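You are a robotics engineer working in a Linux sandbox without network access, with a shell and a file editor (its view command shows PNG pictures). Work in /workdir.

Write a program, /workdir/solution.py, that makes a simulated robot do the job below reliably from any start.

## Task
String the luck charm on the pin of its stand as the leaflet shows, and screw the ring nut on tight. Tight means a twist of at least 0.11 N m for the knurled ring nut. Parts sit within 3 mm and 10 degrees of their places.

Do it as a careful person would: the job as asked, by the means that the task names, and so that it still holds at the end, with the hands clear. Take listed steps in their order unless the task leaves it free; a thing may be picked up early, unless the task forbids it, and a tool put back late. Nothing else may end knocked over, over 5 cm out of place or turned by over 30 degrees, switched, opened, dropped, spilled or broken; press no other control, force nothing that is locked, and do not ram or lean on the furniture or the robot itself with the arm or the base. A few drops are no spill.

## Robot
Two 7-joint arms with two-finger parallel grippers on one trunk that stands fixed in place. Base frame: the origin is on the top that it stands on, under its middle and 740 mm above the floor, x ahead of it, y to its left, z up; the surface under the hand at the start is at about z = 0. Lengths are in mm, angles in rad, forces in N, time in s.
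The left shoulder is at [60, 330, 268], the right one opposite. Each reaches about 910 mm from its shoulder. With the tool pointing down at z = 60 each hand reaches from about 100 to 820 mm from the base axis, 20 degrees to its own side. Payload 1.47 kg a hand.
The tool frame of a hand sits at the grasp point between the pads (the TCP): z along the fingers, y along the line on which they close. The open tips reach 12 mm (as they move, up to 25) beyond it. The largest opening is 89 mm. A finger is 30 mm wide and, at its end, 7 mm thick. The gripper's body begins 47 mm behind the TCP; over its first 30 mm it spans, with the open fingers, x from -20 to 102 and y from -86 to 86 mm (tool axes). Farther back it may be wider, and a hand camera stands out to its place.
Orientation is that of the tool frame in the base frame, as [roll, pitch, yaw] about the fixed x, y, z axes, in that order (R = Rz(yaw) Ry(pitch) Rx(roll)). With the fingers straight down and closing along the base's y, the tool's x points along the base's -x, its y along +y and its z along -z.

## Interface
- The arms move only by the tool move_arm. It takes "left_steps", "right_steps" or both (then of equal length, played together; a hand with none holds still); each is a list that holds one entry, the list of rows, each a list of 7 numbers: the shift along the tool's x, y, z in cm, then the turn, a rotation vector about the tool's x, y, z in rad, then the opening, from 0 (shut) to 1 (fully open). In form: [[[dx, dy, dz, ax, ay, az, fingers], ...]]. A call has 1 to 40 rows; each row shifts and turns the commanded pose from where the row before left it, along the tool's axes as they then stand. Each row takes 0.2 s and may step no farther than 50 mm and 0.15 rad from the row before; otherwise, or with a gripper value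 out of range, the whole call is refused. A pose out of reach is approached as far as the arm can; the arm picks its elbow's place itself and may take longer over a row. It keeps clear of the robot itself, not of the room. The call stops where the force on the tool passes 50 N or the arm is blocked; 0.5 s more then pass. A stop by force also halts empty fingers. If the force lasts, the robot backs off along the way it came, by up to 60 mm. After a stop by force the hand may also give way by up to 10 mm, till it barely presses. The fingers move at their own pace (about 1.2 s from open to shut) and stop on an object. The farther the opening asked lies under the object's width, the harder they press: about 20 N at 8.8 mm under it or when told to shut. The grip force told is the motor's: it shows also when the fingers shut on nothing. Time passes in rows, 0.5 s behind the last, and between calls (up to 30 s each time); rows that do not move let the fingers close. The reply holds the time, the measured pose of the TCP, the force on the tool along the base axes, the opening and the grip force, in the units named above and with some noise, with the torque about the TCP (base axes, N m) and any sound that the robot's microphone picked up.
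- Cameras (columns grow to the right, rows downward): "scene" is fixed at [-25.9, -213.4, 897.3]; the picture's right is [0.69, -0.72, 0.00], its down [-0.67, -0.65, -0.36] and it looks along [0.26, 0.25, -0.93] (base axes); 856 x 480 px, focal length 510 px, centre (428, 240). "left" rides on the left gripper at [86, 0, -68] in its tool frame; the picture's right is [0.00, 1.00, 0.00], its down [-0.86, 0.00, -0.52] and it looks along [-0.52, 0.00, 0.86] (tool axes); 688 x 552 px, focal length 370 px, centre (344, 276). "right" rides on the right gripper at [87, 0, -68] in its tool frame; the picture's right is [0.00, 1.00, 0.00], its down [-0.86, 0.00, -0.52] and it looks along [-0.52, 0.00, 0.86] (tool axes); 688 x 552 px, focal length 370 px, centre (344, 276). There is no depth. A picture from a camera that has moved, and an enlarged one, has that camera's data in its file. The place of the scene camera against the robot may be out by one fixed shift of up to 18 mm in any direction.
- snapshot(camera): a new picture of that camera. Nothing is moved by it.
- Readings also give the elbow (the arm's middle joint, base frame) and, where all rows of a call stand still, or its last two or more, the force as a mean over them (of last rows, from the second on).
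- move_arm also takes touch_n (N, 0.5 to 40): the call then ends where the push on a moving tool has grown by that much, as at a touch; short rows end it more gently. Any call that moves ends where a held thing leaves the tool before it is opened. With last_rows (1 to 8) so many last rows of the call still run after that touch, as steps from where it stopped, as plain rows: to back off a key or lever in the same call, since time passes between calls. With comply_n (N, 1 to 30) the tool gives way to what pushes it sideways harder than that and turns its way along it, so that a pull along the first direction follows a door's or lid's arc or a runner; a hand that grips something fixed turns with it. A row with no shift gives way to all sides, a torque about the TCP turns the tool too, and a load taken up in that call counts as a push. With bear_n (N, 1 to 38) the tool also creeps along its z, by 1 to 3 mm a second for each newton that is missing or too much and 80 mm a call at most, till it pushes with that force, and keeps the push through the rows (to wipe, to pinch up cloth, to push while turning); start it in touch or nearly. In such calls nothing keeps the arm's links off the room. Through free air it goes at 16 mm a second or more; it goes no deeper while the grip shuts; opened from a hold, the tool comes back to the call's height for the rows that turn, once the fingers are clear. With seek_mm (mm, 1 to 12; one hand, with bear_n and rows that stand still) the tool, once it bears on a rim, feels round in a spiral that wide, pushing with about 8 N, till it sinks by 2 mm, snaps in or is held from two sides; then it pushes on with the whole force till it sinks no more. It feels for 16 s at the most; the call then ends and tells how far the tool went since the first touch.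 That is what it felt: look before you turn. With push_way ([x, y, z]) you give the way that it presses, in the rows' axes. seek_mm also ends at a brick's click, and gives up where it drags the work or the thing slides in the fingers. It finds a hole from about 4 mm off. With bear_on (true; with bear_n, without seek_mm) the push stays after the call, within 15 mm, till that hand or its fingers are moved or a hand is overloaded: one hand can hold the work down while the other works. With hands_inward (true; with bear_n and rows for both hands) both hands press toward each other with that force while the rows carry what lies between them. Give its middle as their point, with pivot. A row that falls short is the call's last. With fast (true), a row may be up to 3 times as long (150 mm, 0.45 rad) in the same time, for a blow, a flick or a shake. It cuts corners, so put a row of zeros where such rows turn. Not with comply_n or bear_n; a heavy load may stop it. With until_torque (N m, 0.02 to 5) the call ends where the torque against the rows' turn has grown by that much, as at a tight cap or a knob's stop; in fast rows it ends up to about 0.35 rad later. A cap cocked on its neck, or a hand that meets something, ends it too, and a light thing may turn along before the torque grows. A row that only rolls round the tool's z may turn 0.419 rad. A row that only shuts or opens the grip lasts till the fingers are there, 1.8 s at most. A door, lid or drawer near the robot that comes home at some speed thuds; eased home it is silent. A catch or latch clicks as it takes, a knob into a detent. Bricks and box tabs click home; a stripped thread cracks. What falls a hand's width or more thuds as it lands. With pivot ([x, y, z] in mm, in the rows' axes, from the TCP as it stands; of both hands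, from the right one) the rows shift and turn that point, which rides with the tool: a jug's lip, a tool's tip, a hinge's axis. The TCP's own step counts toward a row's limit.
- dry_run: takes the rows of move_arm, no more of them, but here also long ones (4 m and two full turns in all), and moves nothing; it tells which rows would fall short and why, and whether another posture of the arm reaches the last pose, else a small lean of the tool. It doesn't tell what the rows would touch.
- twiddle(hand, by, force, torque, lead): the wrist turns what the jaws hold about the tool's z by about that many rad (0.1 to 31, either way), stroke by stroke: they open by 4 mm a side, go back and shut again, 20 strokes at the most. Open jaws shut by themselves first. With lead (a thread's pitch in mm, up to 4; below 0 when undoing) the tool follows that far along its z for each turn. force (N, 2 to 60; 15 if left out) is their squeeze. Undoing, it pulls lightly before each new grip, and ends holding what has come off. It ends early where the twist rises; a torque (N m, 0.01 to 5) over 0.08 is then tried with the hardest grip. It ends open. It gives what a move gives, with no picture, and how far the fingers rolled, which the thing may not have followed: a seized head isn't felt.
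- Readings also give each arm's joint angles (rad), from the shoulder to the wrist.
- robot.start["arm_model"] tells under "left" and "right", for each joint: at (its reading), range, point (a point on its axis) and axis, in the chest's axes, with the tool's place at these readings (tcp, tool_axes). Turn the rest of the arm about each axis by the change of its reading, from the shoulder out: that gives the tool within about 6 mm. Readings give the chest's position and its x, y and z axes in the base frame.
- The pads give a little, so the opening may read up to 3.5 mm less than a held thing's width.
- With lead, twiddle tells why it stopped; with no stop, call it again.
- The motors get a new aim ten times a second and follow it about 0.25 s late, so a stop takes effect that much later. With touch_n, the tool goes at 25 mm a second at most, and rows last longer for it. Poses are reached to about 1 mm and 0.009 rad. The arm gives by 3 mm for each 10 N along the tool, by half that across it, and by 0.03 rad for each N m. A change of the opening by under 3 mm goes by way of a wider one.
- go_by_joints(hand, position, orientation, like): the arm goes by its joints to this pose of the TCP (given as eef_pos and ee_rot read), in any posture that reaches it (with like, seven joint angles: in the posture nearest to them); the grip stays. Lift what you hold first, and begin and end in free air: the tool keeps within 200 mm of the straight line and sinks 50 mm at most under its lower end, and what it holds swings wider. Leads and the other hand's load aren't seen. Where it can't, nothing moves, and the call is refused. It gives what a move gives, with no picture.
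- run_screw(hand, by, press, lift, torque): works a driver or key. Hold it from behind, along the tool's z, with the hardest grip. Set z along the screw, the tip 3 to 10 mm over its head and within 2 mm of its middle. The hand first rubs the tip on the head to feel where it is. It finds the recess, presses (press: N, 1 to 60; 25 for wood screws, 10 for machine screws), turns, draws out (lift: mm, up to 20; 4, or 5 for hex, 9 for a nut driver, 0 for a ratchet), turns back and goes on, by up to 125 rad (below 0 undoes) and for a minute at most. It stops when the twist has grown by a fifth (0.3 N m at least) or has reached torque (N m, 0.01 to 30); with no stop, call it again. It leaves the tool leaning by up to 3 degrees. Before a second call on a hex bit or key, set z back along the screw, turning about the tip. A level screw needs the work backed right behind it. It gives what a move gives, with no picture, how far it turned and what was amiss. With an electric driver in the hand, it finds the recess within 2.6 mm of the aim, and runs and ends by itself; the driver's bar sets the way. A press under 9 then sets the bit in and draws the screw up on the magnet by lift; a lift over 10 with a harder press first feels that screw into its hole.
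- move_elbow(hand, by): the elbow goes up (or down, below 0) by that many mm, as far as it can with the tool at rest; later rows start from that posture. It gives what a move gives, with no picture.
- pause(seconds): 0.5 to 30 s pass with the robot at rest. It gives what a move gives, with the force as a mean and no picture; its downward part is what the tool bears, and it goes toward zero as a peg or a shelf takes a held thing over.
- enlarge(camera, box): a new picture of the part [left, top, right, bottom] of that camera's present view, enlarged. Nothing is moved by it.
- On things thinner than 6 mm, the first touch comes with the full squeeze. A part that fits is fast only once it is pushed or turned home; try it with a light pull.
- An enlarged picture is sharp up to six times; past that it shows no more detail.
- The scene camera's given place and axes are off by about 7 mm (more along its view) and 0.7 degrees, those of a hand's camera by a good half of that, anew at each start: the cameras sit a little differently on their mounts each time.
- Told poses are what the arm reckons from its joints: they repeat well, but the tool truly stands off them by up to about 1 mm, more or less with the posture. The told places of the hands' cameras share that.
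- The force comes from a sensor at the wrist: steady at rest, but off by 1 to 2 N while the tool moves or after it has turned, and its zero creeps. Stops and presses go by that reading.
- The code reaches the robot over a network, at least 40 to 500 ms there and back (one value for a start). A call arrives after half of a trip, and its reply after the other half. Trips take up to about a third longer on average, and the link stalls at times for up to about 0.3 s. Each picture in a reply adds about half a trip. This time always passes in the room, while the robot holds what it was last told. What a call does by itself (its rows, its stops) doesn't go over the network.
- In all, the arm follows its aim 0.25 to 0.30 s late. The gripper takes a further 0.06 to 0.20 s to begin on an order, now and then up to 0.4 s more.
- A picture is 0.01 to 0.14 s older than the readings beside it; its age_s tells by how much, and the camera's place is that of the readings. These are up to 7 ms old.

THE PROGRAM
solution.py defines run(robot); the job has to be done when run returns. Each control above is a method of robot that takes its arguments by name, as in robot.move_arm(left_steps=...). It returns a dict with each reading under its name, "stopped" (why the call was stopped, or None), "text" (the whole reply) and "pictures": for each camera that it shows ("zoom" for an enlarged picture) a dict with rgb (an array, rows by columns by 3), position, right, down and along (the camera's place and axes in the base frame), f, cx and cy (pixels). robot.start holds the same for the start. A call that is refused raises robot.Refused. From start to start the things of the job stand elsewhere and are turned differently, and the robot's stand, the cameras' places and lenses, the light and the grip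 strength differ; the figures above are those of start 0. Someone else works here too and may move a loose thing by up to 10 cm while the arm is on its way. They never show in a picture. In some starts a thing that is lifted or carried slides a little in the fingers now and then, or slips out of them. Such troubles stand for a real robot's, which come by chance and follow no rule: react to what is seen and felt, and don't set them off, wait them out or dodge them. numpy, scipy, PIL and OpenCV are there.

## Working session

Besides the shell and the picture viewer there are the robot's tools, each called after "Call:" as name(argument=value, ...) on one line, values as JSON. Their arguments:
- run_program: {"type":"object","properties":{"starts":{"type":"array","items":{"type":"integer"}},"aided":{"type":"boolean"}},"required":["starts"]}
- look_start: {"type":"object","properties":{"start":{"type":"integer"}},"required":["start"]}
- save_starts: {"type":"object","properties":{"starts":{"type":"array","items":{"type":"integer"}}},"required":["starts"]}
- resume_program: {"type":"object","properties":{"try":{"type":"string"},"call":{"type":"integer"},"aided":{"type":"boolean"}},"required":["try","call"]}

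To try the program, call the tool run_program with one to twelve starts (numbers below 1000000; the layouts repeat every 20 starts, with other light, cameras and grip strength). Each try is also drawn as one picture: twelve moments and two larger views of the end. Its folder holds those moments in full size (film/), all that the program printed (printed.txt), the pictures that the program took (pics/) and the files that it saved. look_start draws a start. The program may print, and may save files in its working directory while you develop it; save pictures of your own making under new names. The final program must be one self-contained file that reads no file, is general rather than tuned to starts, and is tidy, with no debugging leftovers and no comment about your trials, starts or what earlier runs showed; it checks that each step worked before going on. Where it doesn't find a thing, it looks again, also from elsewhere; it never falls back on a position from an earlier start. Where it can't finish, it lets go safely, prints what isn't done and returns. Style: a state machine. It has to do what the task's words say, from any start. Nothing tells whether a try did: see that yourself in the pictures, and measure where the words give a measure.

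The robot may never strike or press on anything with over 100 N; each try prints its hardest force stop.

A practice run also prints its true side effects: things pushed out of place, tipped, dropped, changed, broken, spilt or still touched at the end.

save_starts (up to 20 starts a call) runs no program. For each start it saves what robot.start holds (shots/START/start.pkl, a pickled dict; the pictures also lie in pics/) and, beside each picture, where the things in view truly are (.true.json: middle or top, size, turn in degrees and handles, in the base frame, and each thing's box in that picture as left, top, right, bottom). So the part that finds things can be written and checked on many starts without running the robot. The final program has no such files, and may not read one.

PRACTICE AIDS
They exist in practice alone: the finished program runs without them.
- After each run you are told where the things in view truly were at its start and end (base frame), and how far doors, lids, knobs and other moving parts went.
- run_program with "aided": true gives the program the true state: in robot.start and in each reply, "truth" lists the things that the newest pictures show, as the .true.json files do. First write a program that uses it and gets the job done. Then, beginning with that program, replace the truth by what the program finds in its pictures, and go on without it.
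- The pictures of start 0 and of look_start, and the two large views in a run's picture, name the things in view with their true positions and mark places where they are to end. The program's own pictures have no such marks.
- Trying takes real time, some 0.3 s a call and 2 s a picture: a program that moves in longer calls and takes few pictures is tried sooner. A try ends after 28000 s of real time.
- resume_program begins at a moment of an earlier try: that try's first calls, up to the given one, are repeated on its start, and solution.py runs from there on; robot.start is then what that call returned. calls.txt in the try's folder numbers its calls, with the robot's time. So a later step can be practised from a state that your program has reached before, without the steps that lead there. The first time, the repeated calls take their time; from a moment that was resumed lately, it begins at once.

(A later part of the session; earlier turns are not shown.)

View /workdir/v/m.png

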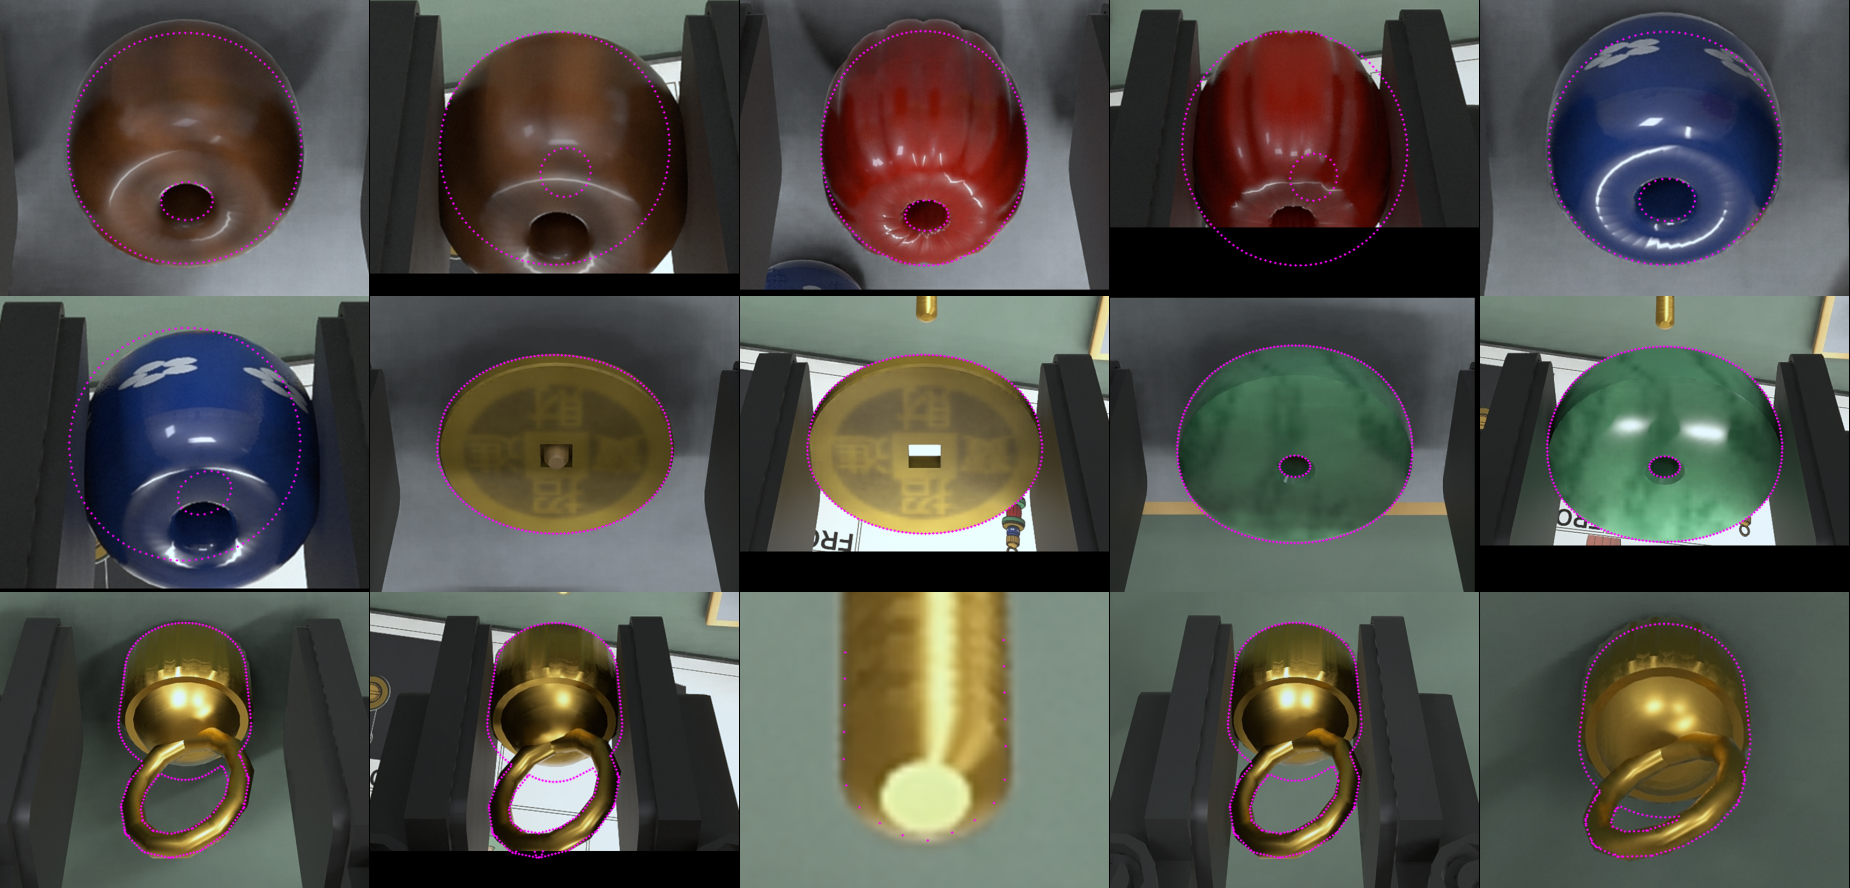

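```bash
cd /workdir && ls -la . src runs && cat src/a_base.py src/b_camera.py
```

```text
.:
total 124
drwxr-xr-x  8 agent agent  4096 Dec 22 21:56 .
drwxr-xr-x 22 root  root   4096 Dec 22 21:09 ..
-rw-r--r--  1 agent agent  2021 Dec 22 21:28 ba0.py
-rw-r--r--  1 agent agent  1602 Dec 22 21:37 col.py
-rw-r--r--  1 agent agent   976 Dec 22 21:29 dist.py
-rw-r--r--  1 agent agent  2793 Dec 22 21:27 explib.py
-rw-r--r--  1 agent agent   323 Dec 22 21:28 geo.py
-rw-r--r--  1 agent agent   877 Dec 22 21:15 leaf.py
-rw-r--r--  1 agent agent  1663 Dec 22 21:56 lg.py
-rw-r--r--  1 agent agent 26296 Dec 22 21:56 lib.py
-rw-r--r--  1 agent agent   714 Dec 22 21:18 mont.py
drwxr-xr-x  2 agent agent  4096 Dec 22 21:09 pics
-rw-r--r--  1 agent agent  1350 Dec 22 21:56 prof.py
drwxr-xr-x  9 agent agent  4096 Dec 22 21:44 runs
drwxr-xr-x 22 agent agent  4096 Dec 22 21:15 shots
-rw-r--r--  1 agent agent 22354 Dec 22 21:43 solution.py
drwxr-xr-x  2 agent agent  4096 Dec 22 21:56 src
drwxr-xr-x  3 agent agent  4096 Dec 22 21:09 start0
-rw-r--r--  1 agent agent   312 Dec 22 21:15 tr.py
drwxr-xr-x  2 agent agent  4096 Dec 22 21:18 v

runs:
total 36
drwxr-xr-x 9 agent agent 4096 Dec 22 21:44 .
drwxr-xr-x 8 agent agent 4096 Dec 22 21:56 ..
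drwxr-xr-x 4 agent agent 4096 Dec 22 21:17 002_start0
drwxr-xr-x 4 agent agent 4096 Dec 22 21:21 003_start0
drwxr-xr-x 4 agent agent 4096 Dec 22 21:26 004_start1
drwxr-xr-x 4 agent agent 4096 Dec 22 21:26 004_start14
drwxr-xr-x 4 agent agent 4096 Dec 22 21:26 004_start5
drwxr-xr-x 4 agent agent 4096 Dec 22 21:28 005_start14
drwxr-xr-x 4 agent agent 4096 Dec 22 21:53 006_start2

src:
total 48
drwxr-xr-x 2 agent agent 4096 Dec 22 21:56 .
drwxr-xr-x 8 agent agent 4096 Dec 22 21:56 ..
-rw-r--r-- 1 agent agent 2731 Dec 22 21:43 a_base.py
-rw-r--r-- 1 agent agent 7779 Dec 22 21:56 b_camera.py
-rw-r--r-- 1 agent agent 8424 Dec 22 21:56 c_shape.py
-rw-r--r-- 1 agent agent 7362 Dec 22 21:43 e_arm.py
-rw-r--r-- 1 agent agent 2365 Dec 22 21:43 x_data.py
-rw-r--r-- 1 agent agent 2235 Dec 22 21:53 z_log.py
"""String the luck charm on the pin of its stand and screw the ring nut on tight.

The job is a state machine (class Job).  Both hand cameras survey the table and calibrate their own
mounts from the overlap of their pictures.  Each part is then measured from near by, picked up,
measured again in the fingers together with the tip of the pin, and lowered over the pin with a force
guard.  Lengths are in mm, angles in rad, places in the base frame unless a name says otherwise.
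"""
from dataclasses import dataclass
from functools import cached_property
from itertools import combinations, product

import cv2
import numpy as np
from scipy.optimize import least_squares
from scipy.spatial.transform import Rotation

# --------------------------------------------------------------------------------------- geometry

UP = np.array([0.0, 0.0, 1.0])
FINGERS_DOWN = np.diag([-1.0, 1.0, -1.0])


def unit(vector):
    return vector / np.linalg.norm(vector, axis=-1, keepdims=True)


def turn(rotation_vector):
    return Rotation.from_rotvec(rotation_vector).as_matrix()


def turn_vector(matrix):
    return Rotation.from_matrix(matrix).as_rotvec()


def angle_between(a, b):
    return np.arctan2(np.linalg.norm(np.cross(a, b)), a @ b)


def swing(a, b):
    """The shortest rotation that takes the direction a to the direction b."""
    axis = np.cross(a, b)
    return turn(axis * angle_between(a, b) / max(np.linalg.norm(axis), 1e-12))


def tool_axes(yaw, pitch=0.0):
    """Fingers down, the camera looking toward `yaw`; a pitch above zero raises the camera."""
    return turn(yaw * UP) @ FINGERS_DOWN @ turn([0.0, pitch, 0.0])


def yaw_and_lean(axes):
    """Splits a tool orientation so that axes == tool_axes(yaw) @ turn(lean)."""
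    level = swing(axes[:, 2], -UP) @ axes
    return np.arctan2(-level[0, 1], level[1, 1]), turn_vector(level.T @ axes)


def at_height(point, z):
    return np.array([point[0], point[1], z], float)


def level_distance(a, b):
    return np.hypot(a[0] - b[0], a[1] - b[1])


def ramp(value, zero, one):
    return np.clip((value - zero) / (one - zero), 0.0, 1.0)


@dataclass
class Pose:
    """A place and an orientation (the columns of `axes`)."""
    place: np.ndarray
    axes: np.ndarray

    def __matmul__(self, other):
        return Pose(self.place + self.axes @ other.place, self.axes @ other.axes)

    def inverse(self):
        return Pose(-self.axes.T @ self.place, self.axes.T)

    def apply(self, points):
        return np.asarray(points) @ self.axes.T + self.place

    def shifted(self, by):
        return Pose(self.place + by, self.axes)

    @property
    def axis(self):
        return self.axes[:, 2]


class Trouble(Exception):
    """A step that has not worked."""


# ---------------------------------------------------------------------------------------- cameras

TABLE_TINT = np.array([0.87, 1.0, 0.92])    # the green mat, where white paper is neutral

# Hue (degrees: from, to) and least saturation of each material.
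PAINTS = {
    "rosewood": (13.0, 33.0, 0.30),
    "lacquer": (-15.0, 13.0, 0.40),
    "porcelain": (200.0, 245.0, 0.25),
    "jade": (115.0, 165.0, 0.25),
    "brass": (34.0, 68.0, 0.35),
}


class Camera:
    """What is learnt about a hand camera: its colour cast and the error of its told mount."""

    def __init__(self):
        self.balance = np.ones(3)
        self.error = Pose(np.zeros(3), np.eye(3))

    def learn_colours(self, views):
        """The mat fills most of a survey picture and is its greenest large area."""
        pixels = np.concatenate([view.rgb[:300:4, ::4].reshape(-1, 3) for view in views]) + 1.0
        green = pixels[:, 1] / np.sqrt(pixels[:, 0] * pixels[:, 2])
        low, high = np.percentile(green, [10, 80])
        mat = pixels[abs(green - high) < 0.5 * (high - low)]
        self.balance = TABLE_TINT / np.median(mat / mat[:, 1:2], axis=0)

    def learn_mount(self, views):
        """Finds the mount for which the rays of matching picture features meet."""
        matcher = cv2.BFMatcher()
        pairs = []
        for a, b in combinations(views, 2):
            if min(len(a.features[0]), len(b.features[0])) < 8:
                continue
            if np.linalg.norm(a.told.place - b.told.place) < 15.0:
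                continue
            good = [(best.queryIdx, best.trainIdx)
                    for best, second in matcher.knnMatch(a.features[1], b.features[1], 2)
                    if best.distance < 0.7 * second.distance]
            if good:
                in_a, in_b = np.transpose(good)
                pairs.append((a, b, a.features[0][in_a], b.features[0][in_b]))
        if not pairs:
            raise Trouble("the pictures of a hand camera have nothing in common")

        def misses(x):
            error, found = Pose(x[:3], turn(x[3:])), []
            for a, b, rays_a, rays_b in pairs:
                pose_a, pose_b = a.told @ error, b.told @ error
                rays_b = rays_b @ pose_b.axes.T
                plane_a = np.cross(pose_b.place - pose_a.place, rays_a @ pose_a.axes.T)
                plane_b = np.cross(pose_b.place - pose_a.place, rays_b)
                found.append(a.f * (plane_a * rays_b).sum(1) / np.sqrt((plane_a ** 2 + plane_b ** 2).sum(1)))
            return np.concatenate(found)

        x = np.zeros(6)
        for pixels in (4.0, 1.0, 0.4):
            x = least_squares(misses, x, loss="cauchy", f_scale=pixels, x_scale=[1.0] * 3 + [0.003] * 3).x
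        if np.sum(abs(misses(x)) < 0.5) < 100 or np.linalg.norm(x[:3]) > 30.0:
            raise Trouble("a hand camera could not be calibrated")
        self.error = Pose(x[:3], turn(x[3:]))


class View:
    """One picture of a hand camera, with the pose of the tool when it was taken."""

    def __init__(self, picture, camera, mount, opening):
        self.rgb = np.asarray(picture["rgb"], np.uint8)
        self.camera = camera
        self.told = View.told_pose(picture)
        self.tool = self.told @ mount.inverse()
        self.opening = opening
        self.f = float(picture["f"])
        self.centre = np.array([picture["cx"], picture["cy"]], float) - 0.5
        self._likeness = {}

    @staticmethod
    def told_pose(picture):
        axes = np.column_stack([picture["right"], picture["down"], picture["along"]])
        return Pose(np.array(picture["position"], float), turn(turn_vector(axes)))

    @property
    def pose(self):
        return self.told @ self.camera.error

    def project(self, points):
        local = self.pose.inverse().apply(points)
        return self.centre + self.f * local[..., :2] / np.maximum(local[..., 2:], 1.0)

    def local_rays(self, pixels):
        flat = (np.asarray(pixels, float) - self.centre) / self.f
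        return unit(np.concatenate([flat, np.ones(flat.shape[:-1] + (1,))], -1))

    def on_plane(self, pixels, point, normal=UP):
        pose = self.pose
        rays = self.local_rays(pixels) @ pose.axes.T
        return pose.place + rays * np.asarray((point - pose.place) @ normal / (rays @ normal))[..., None]

    def scale(self, point):
        """Pixels to the mm at that point."""
        return self.f / max(self.pose.inverse().apply(point)[2], 1.0)

    def sample(self, image, points, outside=0.0):
        """The values of an image of this view at points in the room."""
        return sample(image, self.project(points), outside)

    def cover(self, solids):
        """A mask of the pixels that the convex solids (each a cloud of points) take up."""
        mask = np.zeros(self.rgb.shape[:2], np.uint8)
        for solid in solids:
            corners = np.clip(self.project(solid), -8000, 8000).round().astype(np.int32)
            cv2.fillConvexPoly(mask, cv2.convexHull(corners), 1)
        return mask

    @cached_property
    def fingers(self):
        """A generous mask of the hand's own fingers."""
        inner = self.opening / 2 - 3.0
        solids = [self.tool.apply(list(product((-17, 17), side * np.array([inner, inner + thick]), (-50, end))))
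                  for side in (-1, 1) for thick, end in ((17, 27), (40, -18))]
        return self.cover(solids)

    @cached_property
    def features(self):
        grey = cv2.cvtColor(self.rgb, cv2.COLOR_RGB2GRAY)
        sift = cv2.SIFT_create(nfeatures=900, contrastThreshold=0.02)
        spots, looks = sift.detectAndCompute(grey, 1 - self.fingers)
        pixels = np.reshape([spot.pt for spot in spots], (-1, 2)) - 0.25     # SIFT's own offset
        return self.local_rays(pixels), looks

    @cached_property
    def colour(self):
        return cv2.GaussianBlur((self.rgb * self.camera.balance).astype(np.float32), (0, 0), 0.8)

    @cached_property
    def hsv(self):
        hsv = cv2.cvtColor(self.colour, cv2.COLOR_RGB2HSV)
        hsv[..., 0] = (hsv[..., 0] + 60.0) % 360.0 - 60.0
        return hsv

    @cached_property
    def darkness(self):
        return -np.log(self.colour.mean(2) + 5.0)

    def likeness(self, paint):
        """For each pixel, from 0 to 1: how much it looks like that material."""
        if paint not in self._likeness:
            hue, saturation, value = np.moveaxis(self.hsv, -1, 0)
            if paint in PAINTS:
                first, last, least = PAINTS[paint]
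                like = (ramp(hue, first - 3, first + 3) * ramp(hue, last + 3, last - 3)
                        * ramp(saturation, least - 0.07, least + 0.07) * ramp(saturation * value, 4.0, 9.0))
            else:
                red, green, blue = np.moveaxis(cv2.blur(self.colour, (3, 3)) + 1.0, -1, 0)
                mat = ramp(green / np.sqrt(red * blue), 1.04, 1.08) * ramp(saturation, 0.28, 0.22)
                if paint == "mat":
                    like = mat
                else:
                    mat_value = np.median(value[mat > 0.5]) if (mat > 0.5).any() else value.mean()
                    limit = {"slate": 1.15, "onyx": 0.8}[paint] * mat_value
                    like = (1 - mat) * ramp(saturation, 0.3, 0.2) * ramp(value, 1.1 * limit, 0.9 * limit)
            self._likeness[paint] = like.astype(np.float32)
        return self._likeness[paint]


def sample(image, pixels, outside=0.0):
    """Interpolated values of an image at an array of (column, row)."""
    grid = np.asarray(pixels, np.float32)
    grid = grid.reshape(-1, grid.shape[-2] if grid.ndim > 1 else 1, 2)
    values = cv2.remap(image, grid, None, cv2.INTER_LINEAR, borderMode=cv2.BORDER_CONSTANT,
                       borderValue=(outside,) * 3)
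    return values.reshape(np.shape(pixels)[:-1] + image.shape[2:])
```

```bash
cd /workdir && cat src/c_shape.py src/e_arm.py src/x_data.py src/z_log.py
```

```text
# ----------------------------------------------------------------------------------- parts, shapes

def circle(radius, z=0.0, count=48):
    angles = np.linspace(0.0, 2 * np.pi, count, endpoint=False)
    return np.column_stack([radius * np.cos(angles), radius * np.sin(angles), np.full(count, z)])


def lathe(*profile):
    """A convex turned solid about z, as a cloud of points; the profile holds (radius, z)."""
    return np.concatenate([circle(radius, z) for radius, z in profile])


def barrel(width, height, end_width):
    along = np.linspace(-1.0, 1.0, 11)
    radii = np.sqrt(width ** 2 - (width ** 2 - end_width ** 2) * along ** 2) / 2
    return lathe(*zip(radii, along * height / 2))


def hoop(radius, wire, z):
    """An upright ring, as short convex pieces."""
    section = circle(wire, count=10) + [radius, 0.0, 0.0]
    cuts = [section @ turn([0.0, angle, 0.0]).T + z * UP for angle in np.linspace(0.0, 2 * np.pi, 15)]
    return [np.concatenate(ends) for ends in zip(cuts, cuts[1:])]


@dataclass(eq=False)
class Shape:
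    """A kind of thing, with its hole along z and its origin where the fingers take it."""
    name: str
    paint: str
    width: float
    foot: float                 # from the origin down to the lower face
    top: float                  # from the origin up to the highest point
    solids: list
    bore: tuple = None          # radius and z of the hole's dark rim
    seen_from: float = -np.inf  # the outline counts from this z upward

    def outline(self, pose, view, spacing=1.0):
        """Points of the shape that lie on its outline in the view, and the outward picture normals."""
        solids = [pose.apply(solid) for solid in self.solids]
        step = spacing * view.scale(pose.place)
        points, normals = [], []
        for solid in solids:
            pixels = view.project(solid)
            order = cv2.convexHull(pixels.astype(np.float32), returnPoints=False)[:, 0]
            sides = np.roll(pixels[order], -1, 0) - pixels[order]
            lengths = np.linalg.norm(sides, axis=1)
            ends = np.concatenate([[0.0], np.cumsum(lengths)])
            at = np.arange(step / 2, ends[-1], step)
            i = np.searchsorted(ends, at) - 1
            share = ((at - ends[i]) / lengths[i])[:, None]
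            points.append((1 - share) * solid[order[i]] + share * solid[np.roll(order, -1)[i]])
            normals.append(sides[i, ::-1] * [1, -1] / lengths[i, None])
        points, normals = np.concatenate(points), np.concatenate(normals)
        keep = (points - pose.place) @ pose.axis > self.seen_from
        if len(solids) > 1:
            keep &= sample(view.cover(solids), view.project(points) + 2.0 * normals) == 0
        return points[keep], normals[keep]

    def bore_rim(self, pose, view):
        """The same for the rim of the hole, if an end of it faces the camera."""
        facing = unit(view.pose.place - pose.place) @ pose.axis
        if self.bore is None or abs(facing) < 0.5:
            return None
        points = pose.apply(circle(self.bore[0], np.sign(facing) * self.bore[1], 24))
        pixels = view.project(points)
        normals = unit((np.roll(pixels, -1, 0) - np.roll(pixels, 1, 0))[:, ::-1] * [1, -1])
        return points, normals * np.sign(((pixels - pixels.mean(0)) * normals).sum(1))[:, None]


def bead(name, paint, width, height, end_width, chamfer=1.2):
    return Shape(name, paint, width, height / 2, height / 2, [barrel(width, height, end_width)],
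                 bore=(2.5, height / 2 - chamfer))


ROSEWOOD = bead("rosewood bead", "rosewood", 24.0, 18.0, 14.0)
LACQUER = bead("lacquer bead", "lacquer", 26.0, 26.0, 14.0)
PORCELAIN = bead("porcelain bead", "porcelain", 22.0, 17.0, 13.0)
JADE = bead("jade disc", "jade", 39.0, 9.0, 37.0, chamfer=0.8)
COIN = Shape("brass coin", "brass", 36.0, 1.2, 1.2, [lathe((18.0, -1.2), (18.0, 1.2))])
NUT = Shape("ring nut", "brass", 22.0, 8.0, 30.0,
            [lathe((10.2, -8.0), (10.9, -7.2), (10.9, 6.2), (10.2, 7.0), (6.0, 12.0)), *hoop(8.5, 1.5, 20.0)])
AMBER = bead("amber bead", "brass", 24.0, 20.0, 14.0)
ONYX = bead("onyx bead", "onyx", 22.0, 17.0, 13.0)
PIN_TIP = Shape("pin", "brass", 3.8, 12.0, 0.0, [lathe((0.95, 0.0), (1.9, -1.5), (1.9, -12.0))], seen_from=-7.0)

LEAFLET_ORDER = (ROSEWOOD, COIN, JADE, LACQUER, JADE, COIN, PORCELAIN, NUT)


# ------------------------------------------------------------------- fitting a shape to pictures

def find_edges(view, inside, points, normals, reach):
    """Seeks, across an expected outline, the edge of the area that the image `inside` marks.

    Returns for each point the normal of the plane through the camera and that edge, and whether an
    edge was found within `reach` mm.
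    """
    scale = view.scale(points.mean(0))
    band = max(2, round(0.6 * scale))
    span = max(2, round(reach * scale))
    offsets = np.arange(-span - band, span + band + 1)
    pixels = view.project(points)
    grid = pixels[:, None] + offsets[:, None] * normals[:, None]
    sharpness = np.linalg.norm(np.gradient(np.sqrt(sample(view.colour, grid)), axis=1), axis=2)
    total = np.cumsum(sample(inside, grid, np.nan), axis=1)
    contrast = np.nan_to_num(2 * total[:, band:-band] - total[:, :-2 * band] - total[:, 2 * band:]) / band
    rows = np.arange(len(points))
    best = np.argmax(contrast * np.sqrt(sharpness[:, band:-band]), axis=1)
    near = best[:, None] + band + np.arange(-2, 3)
    weight = sharpness[rows[:, None], near] ** 2 + 1e-9
    pixels = pixels + normals * ((weight * offsets[near]).sum(1) / weight.sum(1))[:, None]
    planes = unit(np.cross(view.local_rays(pixels), view.local_rays(pixels + normals[:, ::-1] * [1, -1])))
    return planes @ view.pose.axes.T, contrast[rows, best] > 0.25


def fit(shape, guess, views, leeway, frame=np.eye(3), reaches=(2.5, 1.5, 0.9, 0.6)):
    """The pose near the guess at which the shape's outline lies on the edges in the views.

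    `leeway` tells how far off the guess may be: three shifts and three turns along the axes of
    `frame`.  Returns the pose and the share of the outline that has been found.
    """
    pose, share = guess, 0.0
    prior = np.kron(np.eye(2), frame.T) / np.array(leeway)[:, None]
    for reach in reaches:
        rows, misses, found = [], [], []
        for view in views:
            marks = [(view.likeness(shape.paint), shape.outline(pose, view, min(1.0, shape.width / 12)))]
            marks.append((view.darkness, shape.bore_rim(pose, view)))
            for inside, mark in marks:
                if mark is not None:
                    planes, seen = find_edges(view, inside, *mark, reach)
                    rows.append(np.hstack([planes, np.cross(mark[0] - pose.place, planes)]))
                    misses.append(((view.pose.place - mark[0]) * planes).sum(1))
                    found.append(seen)
        rows, misses, found = np.concatenate(rows), np.concatenate(misses), np.concatenate(found)
        off = np.concatenate([pose.place - guess.place, turn_vector(pose.axes @ guess.axes.T)])
        change = np.zeros(6)
        for tolerance in reach * np.array([1.0, 0.5, 0.3, 0.25, 0.25]):
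            weight = found / np.hypot(1.0, (misses - rows @ change) / tolerance) / 0.35
            change = np.linalg.lstsq(np.vstack([rows * weight[:, None], prior]),
                                     np.concatenate([misses * weight, -prior @ off]), rcond=None)[0]
        pose = Pose(pose.place + change[:3], turn(change[3:]) @ pose.axes)
        share = np.mean(found & (abs(misses - rows @ change) < 0.35))
    return pose, share


def search(shape, guess, view, radius, normal=UP):
    """Slides the shape in the plane with that normal to where its outline best parts its colour from
    the surroundings.  Returns the pose and that contrast (1 at best)."""
    scale = view.scale(guess.place)
    points, normals = shape.outline(guess, view, min(1.5, shape.width / 8))
    pixels = view.project(points)
    steps = np.arange(-radius, radius + 0.1, 0.7) * scale
    shifts = np.stack(np.meshgrid(steps, steps), -1).reshape(-1, 1, 2)
    like, across = view.likeness(shape.paint), 0.8 * scale * normals
    contrast = (sample(like, pixels - across + shifts) - sample(like, pixels + across + shifts, 1.0)).mean(1)
    best = np.argmax(contrast)
    place = view.on_plane(view.project(guess.place) + shifts[best, 0], guess.place, normal)
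    return Pose(place, guess.axes), contrast[best]


# ------------------------------------------------------------------------------------------- arms

FULL_OPENING = 88.7
FINGER_END = 25.0       # how far the nearly shut tips reach beyond the TCP
TRAVEL_Z = 312.0        # clear of pin and leaflet, with the wrist below the shelf on the wall
TURNING_RADIUS = 240.0  # from the shoulder: far enough for the camera to swing round


class Arm:
    """One arm with its gripper and camera."""

    def __init__(self, robot, name):
        self.robot, self.name = robot, name
        self.side = 1.0 if name == "left" else -1.0
        self.shoulder = np.add(robot.start["chest position"], robot.start["arm_model"][name]["point"][0])
        self.read(robot.start)
        self.opening = FULL_OPENING
        self.camera = Camera()
        self.mount = self.tool.inverse() @ View.told_pose(robot.start["pictures"][name])
        self.lens = View(robot.start["pictures"][name], self.camera, self.mount, self.width)

    def read(self, reply):
        def reading(key):
            return np.array(reply[f"{self.name}_{key}"], float)

        self.tool = Pose(reading("eef_pos"), Rotation.from_euler("xyz", reading("ee_rot")).as_matrix())
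        self.width = float(reading("width"))
        self.force = reading("ft_force")
        self.torque = reading("wrist_torque")
        self.joints = reading("joint angles")
        self.elbow = reading("elbow")
        return reply["stopped"]

    # Pictures

    def look(self):
        return self._view(self.robot.snapshot(camera=self.name)["pictures"][self.name])

    def look_closely(self, points, margin):
        """An enlarged picture that shows the points with so many mm around them."""
        points = (self.lens.tool @ self.tool.inverse()).apply(np.atleast_2d(points))
        pixels = self.lens.project(points)
        size = np.array(self.lens.rgb.shape[1::-1], float)
        wanted = np.ptp(pixels, axis=0) + 2 * margin * self.lens.scale(points.mean(0))
        half = size * np.clip(max(wanted / size), 1 / 6, 1.0) / 2
        middle = np.clip((pixels.min(0) + pixels.max(0)) / 2, half, size - half)
        box = [int(round(edge)) for edge in (*(middle - half), *(middle + half))]
        return self._view(self.robot.enlarge(camera=self.name, box=box)["pictures"]["zoom"])

    def _view(self, picture):
        view = View(picture, self.camera, self.mount, self.width)
        self.tool = view.tool
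        return view

    # Bearings about the shoulder

    def bearing(self, place):
        return np.arctan2(place[1] - self.shoulder[1], place[0] - self.shoulder[0])

    def wrist_turn(self, pose):
        """About where the last joint stands, from 0 at one of its stops to 2 pi at the other."""
        return self.side * (yaw_and_lean(pose.axes)[0] - self.bearing(pose.place)) % (2 * np.pi)

    def pose_at(self, place, wrist_turn, pitch=0.0):
        return Pose(np.array(place, float), tool_axes(self.bearing(place) + self.side * wrist_turn, pitch))

    # Motion

    def rows(self, path, step, start=None):
        """Rows for move_arm that go straight from each pose of the path to the next."""
        rows, last = [], start or self.tool
        for goal in path:
            shift, spin = goal.place - last.place, turn_vector(last.axes.T @ goal.axes)
            count = max(1, int(np.ceil(max(np.linalg.norm(shift) / step, np.linalg.norm(spin) / 0.14))))
            for i in range(count):
                axes = last.axes @ turn(spin * i / count)
                rows.append([*(axes.T @ shift / count / 10), *(spin / count), self.opening / FULL_OPENING])
            last = goal
        return [[float(number) for number in row] for row in rows]

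    def still(self, count=1):
        return [[0.0] * 6 + [float(self.opening / FULL_OPENING)]] * count

    def play(self, rows, **options):
        """Runs the rows; returns why they were stopped, or None."""
        for first in range(0, len(rows), 40):
            steps = {f"{self.name}_steps": [rows[first:first + 40]]}
            stopped = self.read(self.robot.move_arm(**steps, **options))
            if stopped:
                return stopped
        return None

    def move(self, *path, step=30.0, **options):
        """Follows the path through free air, and checks that it has arrived."""
        stopped = self.play(self.rows(path, step) + self.still(), **options)
        if stopped:
            raise Trouble(f"the {self.name} arm was {stopped}")
        miss = self.tool.inverse() @ path[-1]
        if np.linalg.norm(miss.place) > 8.0 or np.linalg.norm(turn_vector(miss.axes)) > 0.06:
            raise Trouble(f"the {self.name} arm fell short of its aim")

    def settle(self, goal, within=0.3, tries=4):
        """Nudges the tool until it reads within so many mm of the goal, seen from above."""
        for _ in range(tries):
            miss = goal.place - self.tool.place
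            if np.hypot(*miss[:2]) < within and abs(miss[2]) < 0.8:
                return
            self.move(goal.shifted(-0.3 * np.clip(miss, -1.0, 1.0)), step=5.0)

    def feel(self, shift, newtons, step):
        """Shifts the tool gently; tells whether it has met something on the way."""
        return self.play(self.rows([self.tool.shifted(shift)], step), touch_n=newtons) is not None

    def grip(self, opening):
        self.opening = float(np.clip(opening, 0.0, FULL_OPENING))
        self.play(self.still())

    def route(self, goal, start=None):
        """A path at travelling height that swings about the shoulder, the wrist between its stops."""
        first = start or self.tool
        wrist = self.wrist_turn(first)
        if start is None:
            wrist += 2 * np.pi * round((self.joints[6] + np.pi - wrist) / (2 * np.pi))
        ends = np.array([[self.bearing(pose.place), max(level_distance(pose.place, self.shoulder), TURNING_RADIUS),
                          twist, *yaw_and_lean(pose.axes)[1]]
                         for pose, twist in ((first, wrist), (goal, self.wrist_turn(goal)))])
        change = ends[1] - ends[0]
        count = int(max(abs(change[0] + self.side * change[2]) + np.linalg.norm(change[3:]),
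                        level_distance(first.place, goal.place) / 200.0) / 0.13) + 2
        path = [Pose(at_height(first.place, TRAVEL_Z), first.axes)]
        for bearing, radius, twist, *lean in np.linspace(ends[0], ends[1], count):
            place = at_height(self.shoulder + radius * turn(bearing * UP)[:, 0], TRAVEL_Z)
            path.append(Pose(place, self.pose_at(place, twist).axes @ turn(lean)))
        path += [Pose(at_height(goal.place, TRAVEL_Z), goal.axes), goal]
        return [a for a, b in zip(path, path[1:]) if not np.allclose(a.place, b.place)
                or not np.allclose(a.axes, b.axes)] + [goal]

    def travel(self, goal):
        self.move(*self.route(goal))

    def can_follow(self, path):
        """Asks the robot whether the arm can go through these poses without meeting the robot itself."""
        rows, last = [], self.tool
        for pose in path[(len(path) - 1) % 2::2] if len(path) > 40 else path:
            step = last.inverse() @ pose
            rows.append([float(n) for n in (*step.place / 10, *turn_vector(step.axes), self.opening / FULL_OPENING)])
            last = pose
        return "every row is in reach" in self.robot.dry_run(**{f"{self.name}_steps": [rows]})["text"]

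def run(robot):
    A = {n: Arm(robot, n) for n in ('left', 'right')}
    def park(a): a.travel(a.pose_at([300, 345 * a.side, TRAVEL_Z], 0.6, 0.25))
    for a in A.values(): a.move(Pose(at_height(a.tool.place, TRAVEL_Z), a.tool.axes))
    for a in A.values(): park(a)
    for a in A.values():
        robot.tag = 'survey'
        V = [a.look()]
        for x, y, w, p in [(330, 200, 0.6, 0.25), (270, 40, 0.8, 0.2), (330, 90, 2.2, 0.25), (330, 200, 3.6, 0.25), (300, 345, 4.9, 0.1)]:
            a.travel(a.pose_at([x, y * a.side, TRAVEL_Z], w, p)); V.append(a.look())
        a.camera.learn_colours(V); a.camera.learn_mount(V)
        print(a.name, a.camera.balance, a.camera.error.place, turn_vector(a.camera.error.axes) * 1000)
    for n, h, w, yaw in [('rosewood bead', 'left', 24, 1.2), ('lacquer bead', 'left', 26, 1.2), ('porcelain bead', 'left', 22, 0.5), ('large brass coin', 'right', 36, 0), ('jade disc', 'right', 39, 0), ('knurled ring nut', 'right', 22, -0.6)]:
        a = A[h]; robot.tag = n
        if n[:5] == 'large': park(A['left'])
        t = min(robot.T[n], key=lambda t: t['centre'][1]); c = np.array(t['centre']); foot = t['foot_top_z'][0]
        if h == 'left':
            others = [np.array(o[0]['centre']) - c for k, o in robot.T.items() if 'bead' in k and k not in (n, 'bead board')]
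            yaw = max(np.r_[np.arange(0.6, 1.3, 0.1), np.arange(4.3, 5.4, 0.1)], key=lambda y: min(np.linalg.norm(o[:2] - s * 24 * tool_axes(y)[:2, 1]) for o in others for s in (1, -1)))
        tipz = foot + 3 if w < 30 else 14
        R = tool_axes(yaw); a.opening = w + 14
        a.travel(Pose(at_height(c, 150) + 30 * R[:, 1], R)); a.look(); a.look_closely(c, 35)
        a.move(Pose(at_height(c, 90), R)); a.look_closely(c, 30)
        g = Pose(at_height(c, tipz + 25), R)
        a.move(g, touch_n=5); a.settle(g); a.look_closely(c, 25)
        a.grip(w - 10); a.look_closely(c, 25)
        rel = c - a.tool.place
        a.move(g.shifted(40 * UP), step=5); a.look_closely(a.tool.place + rel, 25)
        st = np.array(robot.T['stringing stand'][0]['centre'])
        a.travel(a.pose_at(at_height(st, 212 + 25 + 28), 0.8)); a.look(); a.look_closely([a.tool.place + rel, at_height(st, 212)], 18)
        a.travel(g.shifted(20 * UP)); a.settle(g.shifted(20 * UP)); a.feel(-19.5 * UP, 4, 1.0); a.grip(w + 14); a.move(g.shifted(60 * UP)); a.look()


# ---- development logging (not part of the final program)
import pickle as _pk, time as _time, builtins as _bi
_out = open("out.txt", "w")
_T0 = _time.time()
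def print(*a):
    _out.write(" ".join(map(str, a)) + "\n"); _out.flush()
np.set_printoptions(precision=2, suppress=True, linewidth=200)
class _Proxy:
    def __init__(s, r):
        s._r = r; s.start = r.start; s.Refused = r.Refused; s.n = 0; s.T = {}; s._note(r.start); s.w = {'left': 88.7, 'right': 88.7}
        s.f = open('log.pkl', 'wb'); s.tag = ''
        _pk.dump(('start', {}, s._strip(r.start), ''), s.f)
    def _strip(s, r):
        r = dict(r); r['pictures'] = {k: dict(p, rgb=cv2.imencode('.png', p['rgb'], [cv2.IMWRITE_PNG_COMPRESSION, 1])[1]) for k, p in r.get('pictures', {}).items()}
        return r
    def _note(s, r):
        n = {}
        for t in r.get('truth') or []: n.setdefault(t['name'], []).append(t)
        s.T.update(n)
    def __getattr__(s, name):
        def call(**k):
            try: r = getattr(s._r, name)(**k)
            except Exception as e:
                print('   !', name, 'refused', e); raise
            s.n += 1; s._note(r)
            _pk.dump((name, k, s._strip(r), s.tag), s.f); s.f.flush()
            h = k.get('hand') or ('left' if 'left_steps' in k else 'right')
            o = {a: b for a, b in k.items() if 'steps' not in a}
            if 'clock' in r and name not in ('snapshot', 'enlarge'):
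                extra = [l for l in r['text'].split('\n') if not l.startswith(('left_', 'right_', 'clock', 'chest')) and 'joints allow' not in l and 'so far' not in l]
                print('   #%d %.0fs' % (s.n, r['clock']), name, h[0], len(k.get(h + '_steps', [[]])[0]), o or '', r[h + '_eef_pos'], 'F', r[h + '_ft_force'], 'T', r[h + '_wrist_torque'][2], 'w', r[h + '_width'], r[h + '_grip_force'], np.round(r[h + '_joint angles'], 1), extra or '')
            else: print('   #%d' % s.n, name, o or '', r['text'] if name == 'dry_run' else '')
            return r
        return call
_run = run
def run(robot):
    try: _run(_Proxy(robot))
    except Exception:
        import traceback; print(traceback.format_exc()); raise
    print('real time', round(_time.time() - _T0), 'cpu', round(_time.process_time()))
```

```bash
cd /workdir && cat lg.py mont.py tr.py prof.py; cat geo.py | head -60
```

```text
import pickle,cv2,glob,numpy as np
np.set_printoptions(precision=2,suppress=True,linewidth=200)
def load(run):
    f=open(glob.glob(f'runs/{run}/log.pkl')[0],'rb'); L=[]
    while True:
        try: L.append(pickle.load(f))
        except Exception: return L
def pic(p): return dict(p,rgb=cv2.imdecode(p['rgb'],1))
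class FakeRobot:
    def __init__(s,L): s.start=dict(L[0][2],pictures={k:pic(p) for k,p in L[0][2]['pictures'].items()})
def views(run,lib,cal=True):
    L=load(run); rb=FakeRobot(L); A={h:lib.Arm(rb,h) for h in('left','right')}; V=[]
    for i,(n,k,r,t) in enumerate(L):
        if 'left_width' in r:
            for a in A.values(): a.read(r)
        if n in('snapshot','enlarge') and k['camera']!='scene':
            v=A[k['camera']]._view(pic(list(r['pictures'].values())[0])); v.tag=t; v.kind=n; v.hand=k['camera']; v.n=i; v.truth=r.get('truth'); V.append(v)
    if cal:
        for h,a in A.items():
            S=[v for v in V if v.hand==h and v.kind=='snapshot'][:6]
            if len(S)>3: a.camera.learn_colours(S); a.camera.learn_mount(S)
    return L,A,V
def draw(v,shape,pose,crop=True):
    im=np.clip(v.rgb*v.camera.balance,0,255).astype(np.uint8)[...,::-1].copy()
    P=[shape.outline(pose,v,0.6)[0]]; b=shape.bore_rim(pose,v)
    if b: P.append(b[0])
    q=v.project(np.concatenate(P))
    k=1
    if crop:
        c=(q.min(0)+q.max(0))/2; h=max(np.ptp(q,axis=0))*0.62+4; k=276/h
        im=cv2.warpAffine(im,np.array([[k,0,344-k*c[0]],[0,k,276-k*c[1]]]),(688,552),flags=cv2.INTER_CUBIC); q=(q-c)*k+[344,276]
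    for u in q: cv2.circle(im,tuple((u*16).round().astype(int).tolist()),28,(255,0,255),-1,cv2.LINE_AA,4)
    return im
import sys,numpy as np,cv2
def mont(files,out,cols=3,w=560):
    ims=[]
    for f in files:
        im=cv2.imread(f) if isinstance(f,str) else f
        h=int(w*552/688); s=min(w/im.shape[1],h/im.shape[0])
        r=cv2.resize(im,None,fx=s,fy=s,interpolation=cv2.INTER_AREA if s<1 else cv2.INTER_CUBIC)
        c=np.zeros((h,w,3),np.uint8); c[:r.shape[0],:r.shape[1]]=r[:h,:w]
        if isinstance(f,str): cv2.putText(c,f.split('/')[-1],(4,14),0,0.45,(0,255,255),1)
        ims.append(c)
    while len(ims)%cols: ims.append(ims[0]*0)
    cv2.imwrite(out,np.vstack([np.hstack(ims[i:i+cols]) for i in range(0,len(ims),cols)]))
if __name__=='__main__': mont(sys.argv[3:],'v/m.png',int(sys.argv[1]),int(sys.argv[2]))
import json,pickle
def truth(s):
    out={}
    for c in ['scene','left','right']:
        for t in json.load(open(f'shots/{s}/pics/000_{c}.true.json'))['things']:
            out[(t['name'],tuple(t['centre']))]=t
    return list(out.values())
def start(s): return pickle.load(open(f'shots/{s}/start.pkl','rb'))
from lg import *
import lib
from lib import *
from mont import mont
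L,A,V=views('006*',lib)
T={}
for t in L[0][2]['truth']: T.setdefault(t['name'],[]).append(t)
ims=[]
for n,sh in [('rosewood bead',ROSEWOOD),('lacquer bead',LACQUER),('porcelain bead',PORCELAIN),('large brass coin',COIN),('jade disc',JADE),('knurled ring nut',NUT)]:
    t=min(T[n],key=lambda t:t['centre'][1]); Z=[v for v in V if v.tag==n and v.kind=='enlarge']
    g=Pose(at_height(t['centre'],t['foot_top_z'][0]+sh.foot),turn(np.radians(t['yaw'])*UP))
    p,q=fit(sh,g,Z[:3],[5,5,5,.2,.2,.5]); print(n,p.place-g.place,p.axis,q)
    for v in Z[:3]:
        p1,q=fit(sh,p,[v],[5,5,5,.2,.2,.5]); print('    1view',p1.place-g.place,p1.axis,round(q,2),search(sh,g,v,8)[1].round(2))
    rel=Z[3].tool.inverse()@g
    for v in Z[3:]:
        p1,q=fit(sh,v.tool@rel,[v],[5,5,5,.2,.2,.5]); r=v.tool.inverse()@p1; print('    held',r.place,'exp',rel.place,r.axis,round(q,2))
    ims+=[draw(Z[2],sh,p),draw(v,sh,p1)]
    g=Pose(at_height(T['stringing stand'][0]['centre'],212),np.eye(3)); s,c=search(PIN_TIP,g,v,8); p,q=fit(PIN_TIP,s,[v],[5,5,.01,.001,.001,.001],reaches=(1,.6,.4)); print('    pin',p.place,c,q)
ims+=[draw(v,PIN_TIP,p),draw(Z[4],NUT,fit(NUT,Z[4].tool@rel,[Z[4]],[5,5,5,.2,.2,.5])[0]),draw(Z[1],NUT,fit(NUT,Z[3].tool@rel,Z[:3],[5,5,5,.2,.2,.5])[0])]
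mont(ims,'v/m.png',5,370)
import json,numpy as np
np.set_printoptions(precision=1,suppress=True)
def cam(f): return {k:np.array(x) for k,x in json.load(open(f)).items()}
def ray(p,u,v): return p['position'],p['along']+p['right']*(u-p['cx'])/p['f']+p['down']*(v-p['cy'])/p['f']
def hit(p,u,v,ax,val):
    o,d=ray(p,u,v); return o+d*(val-o[ax])/d[ax]
```

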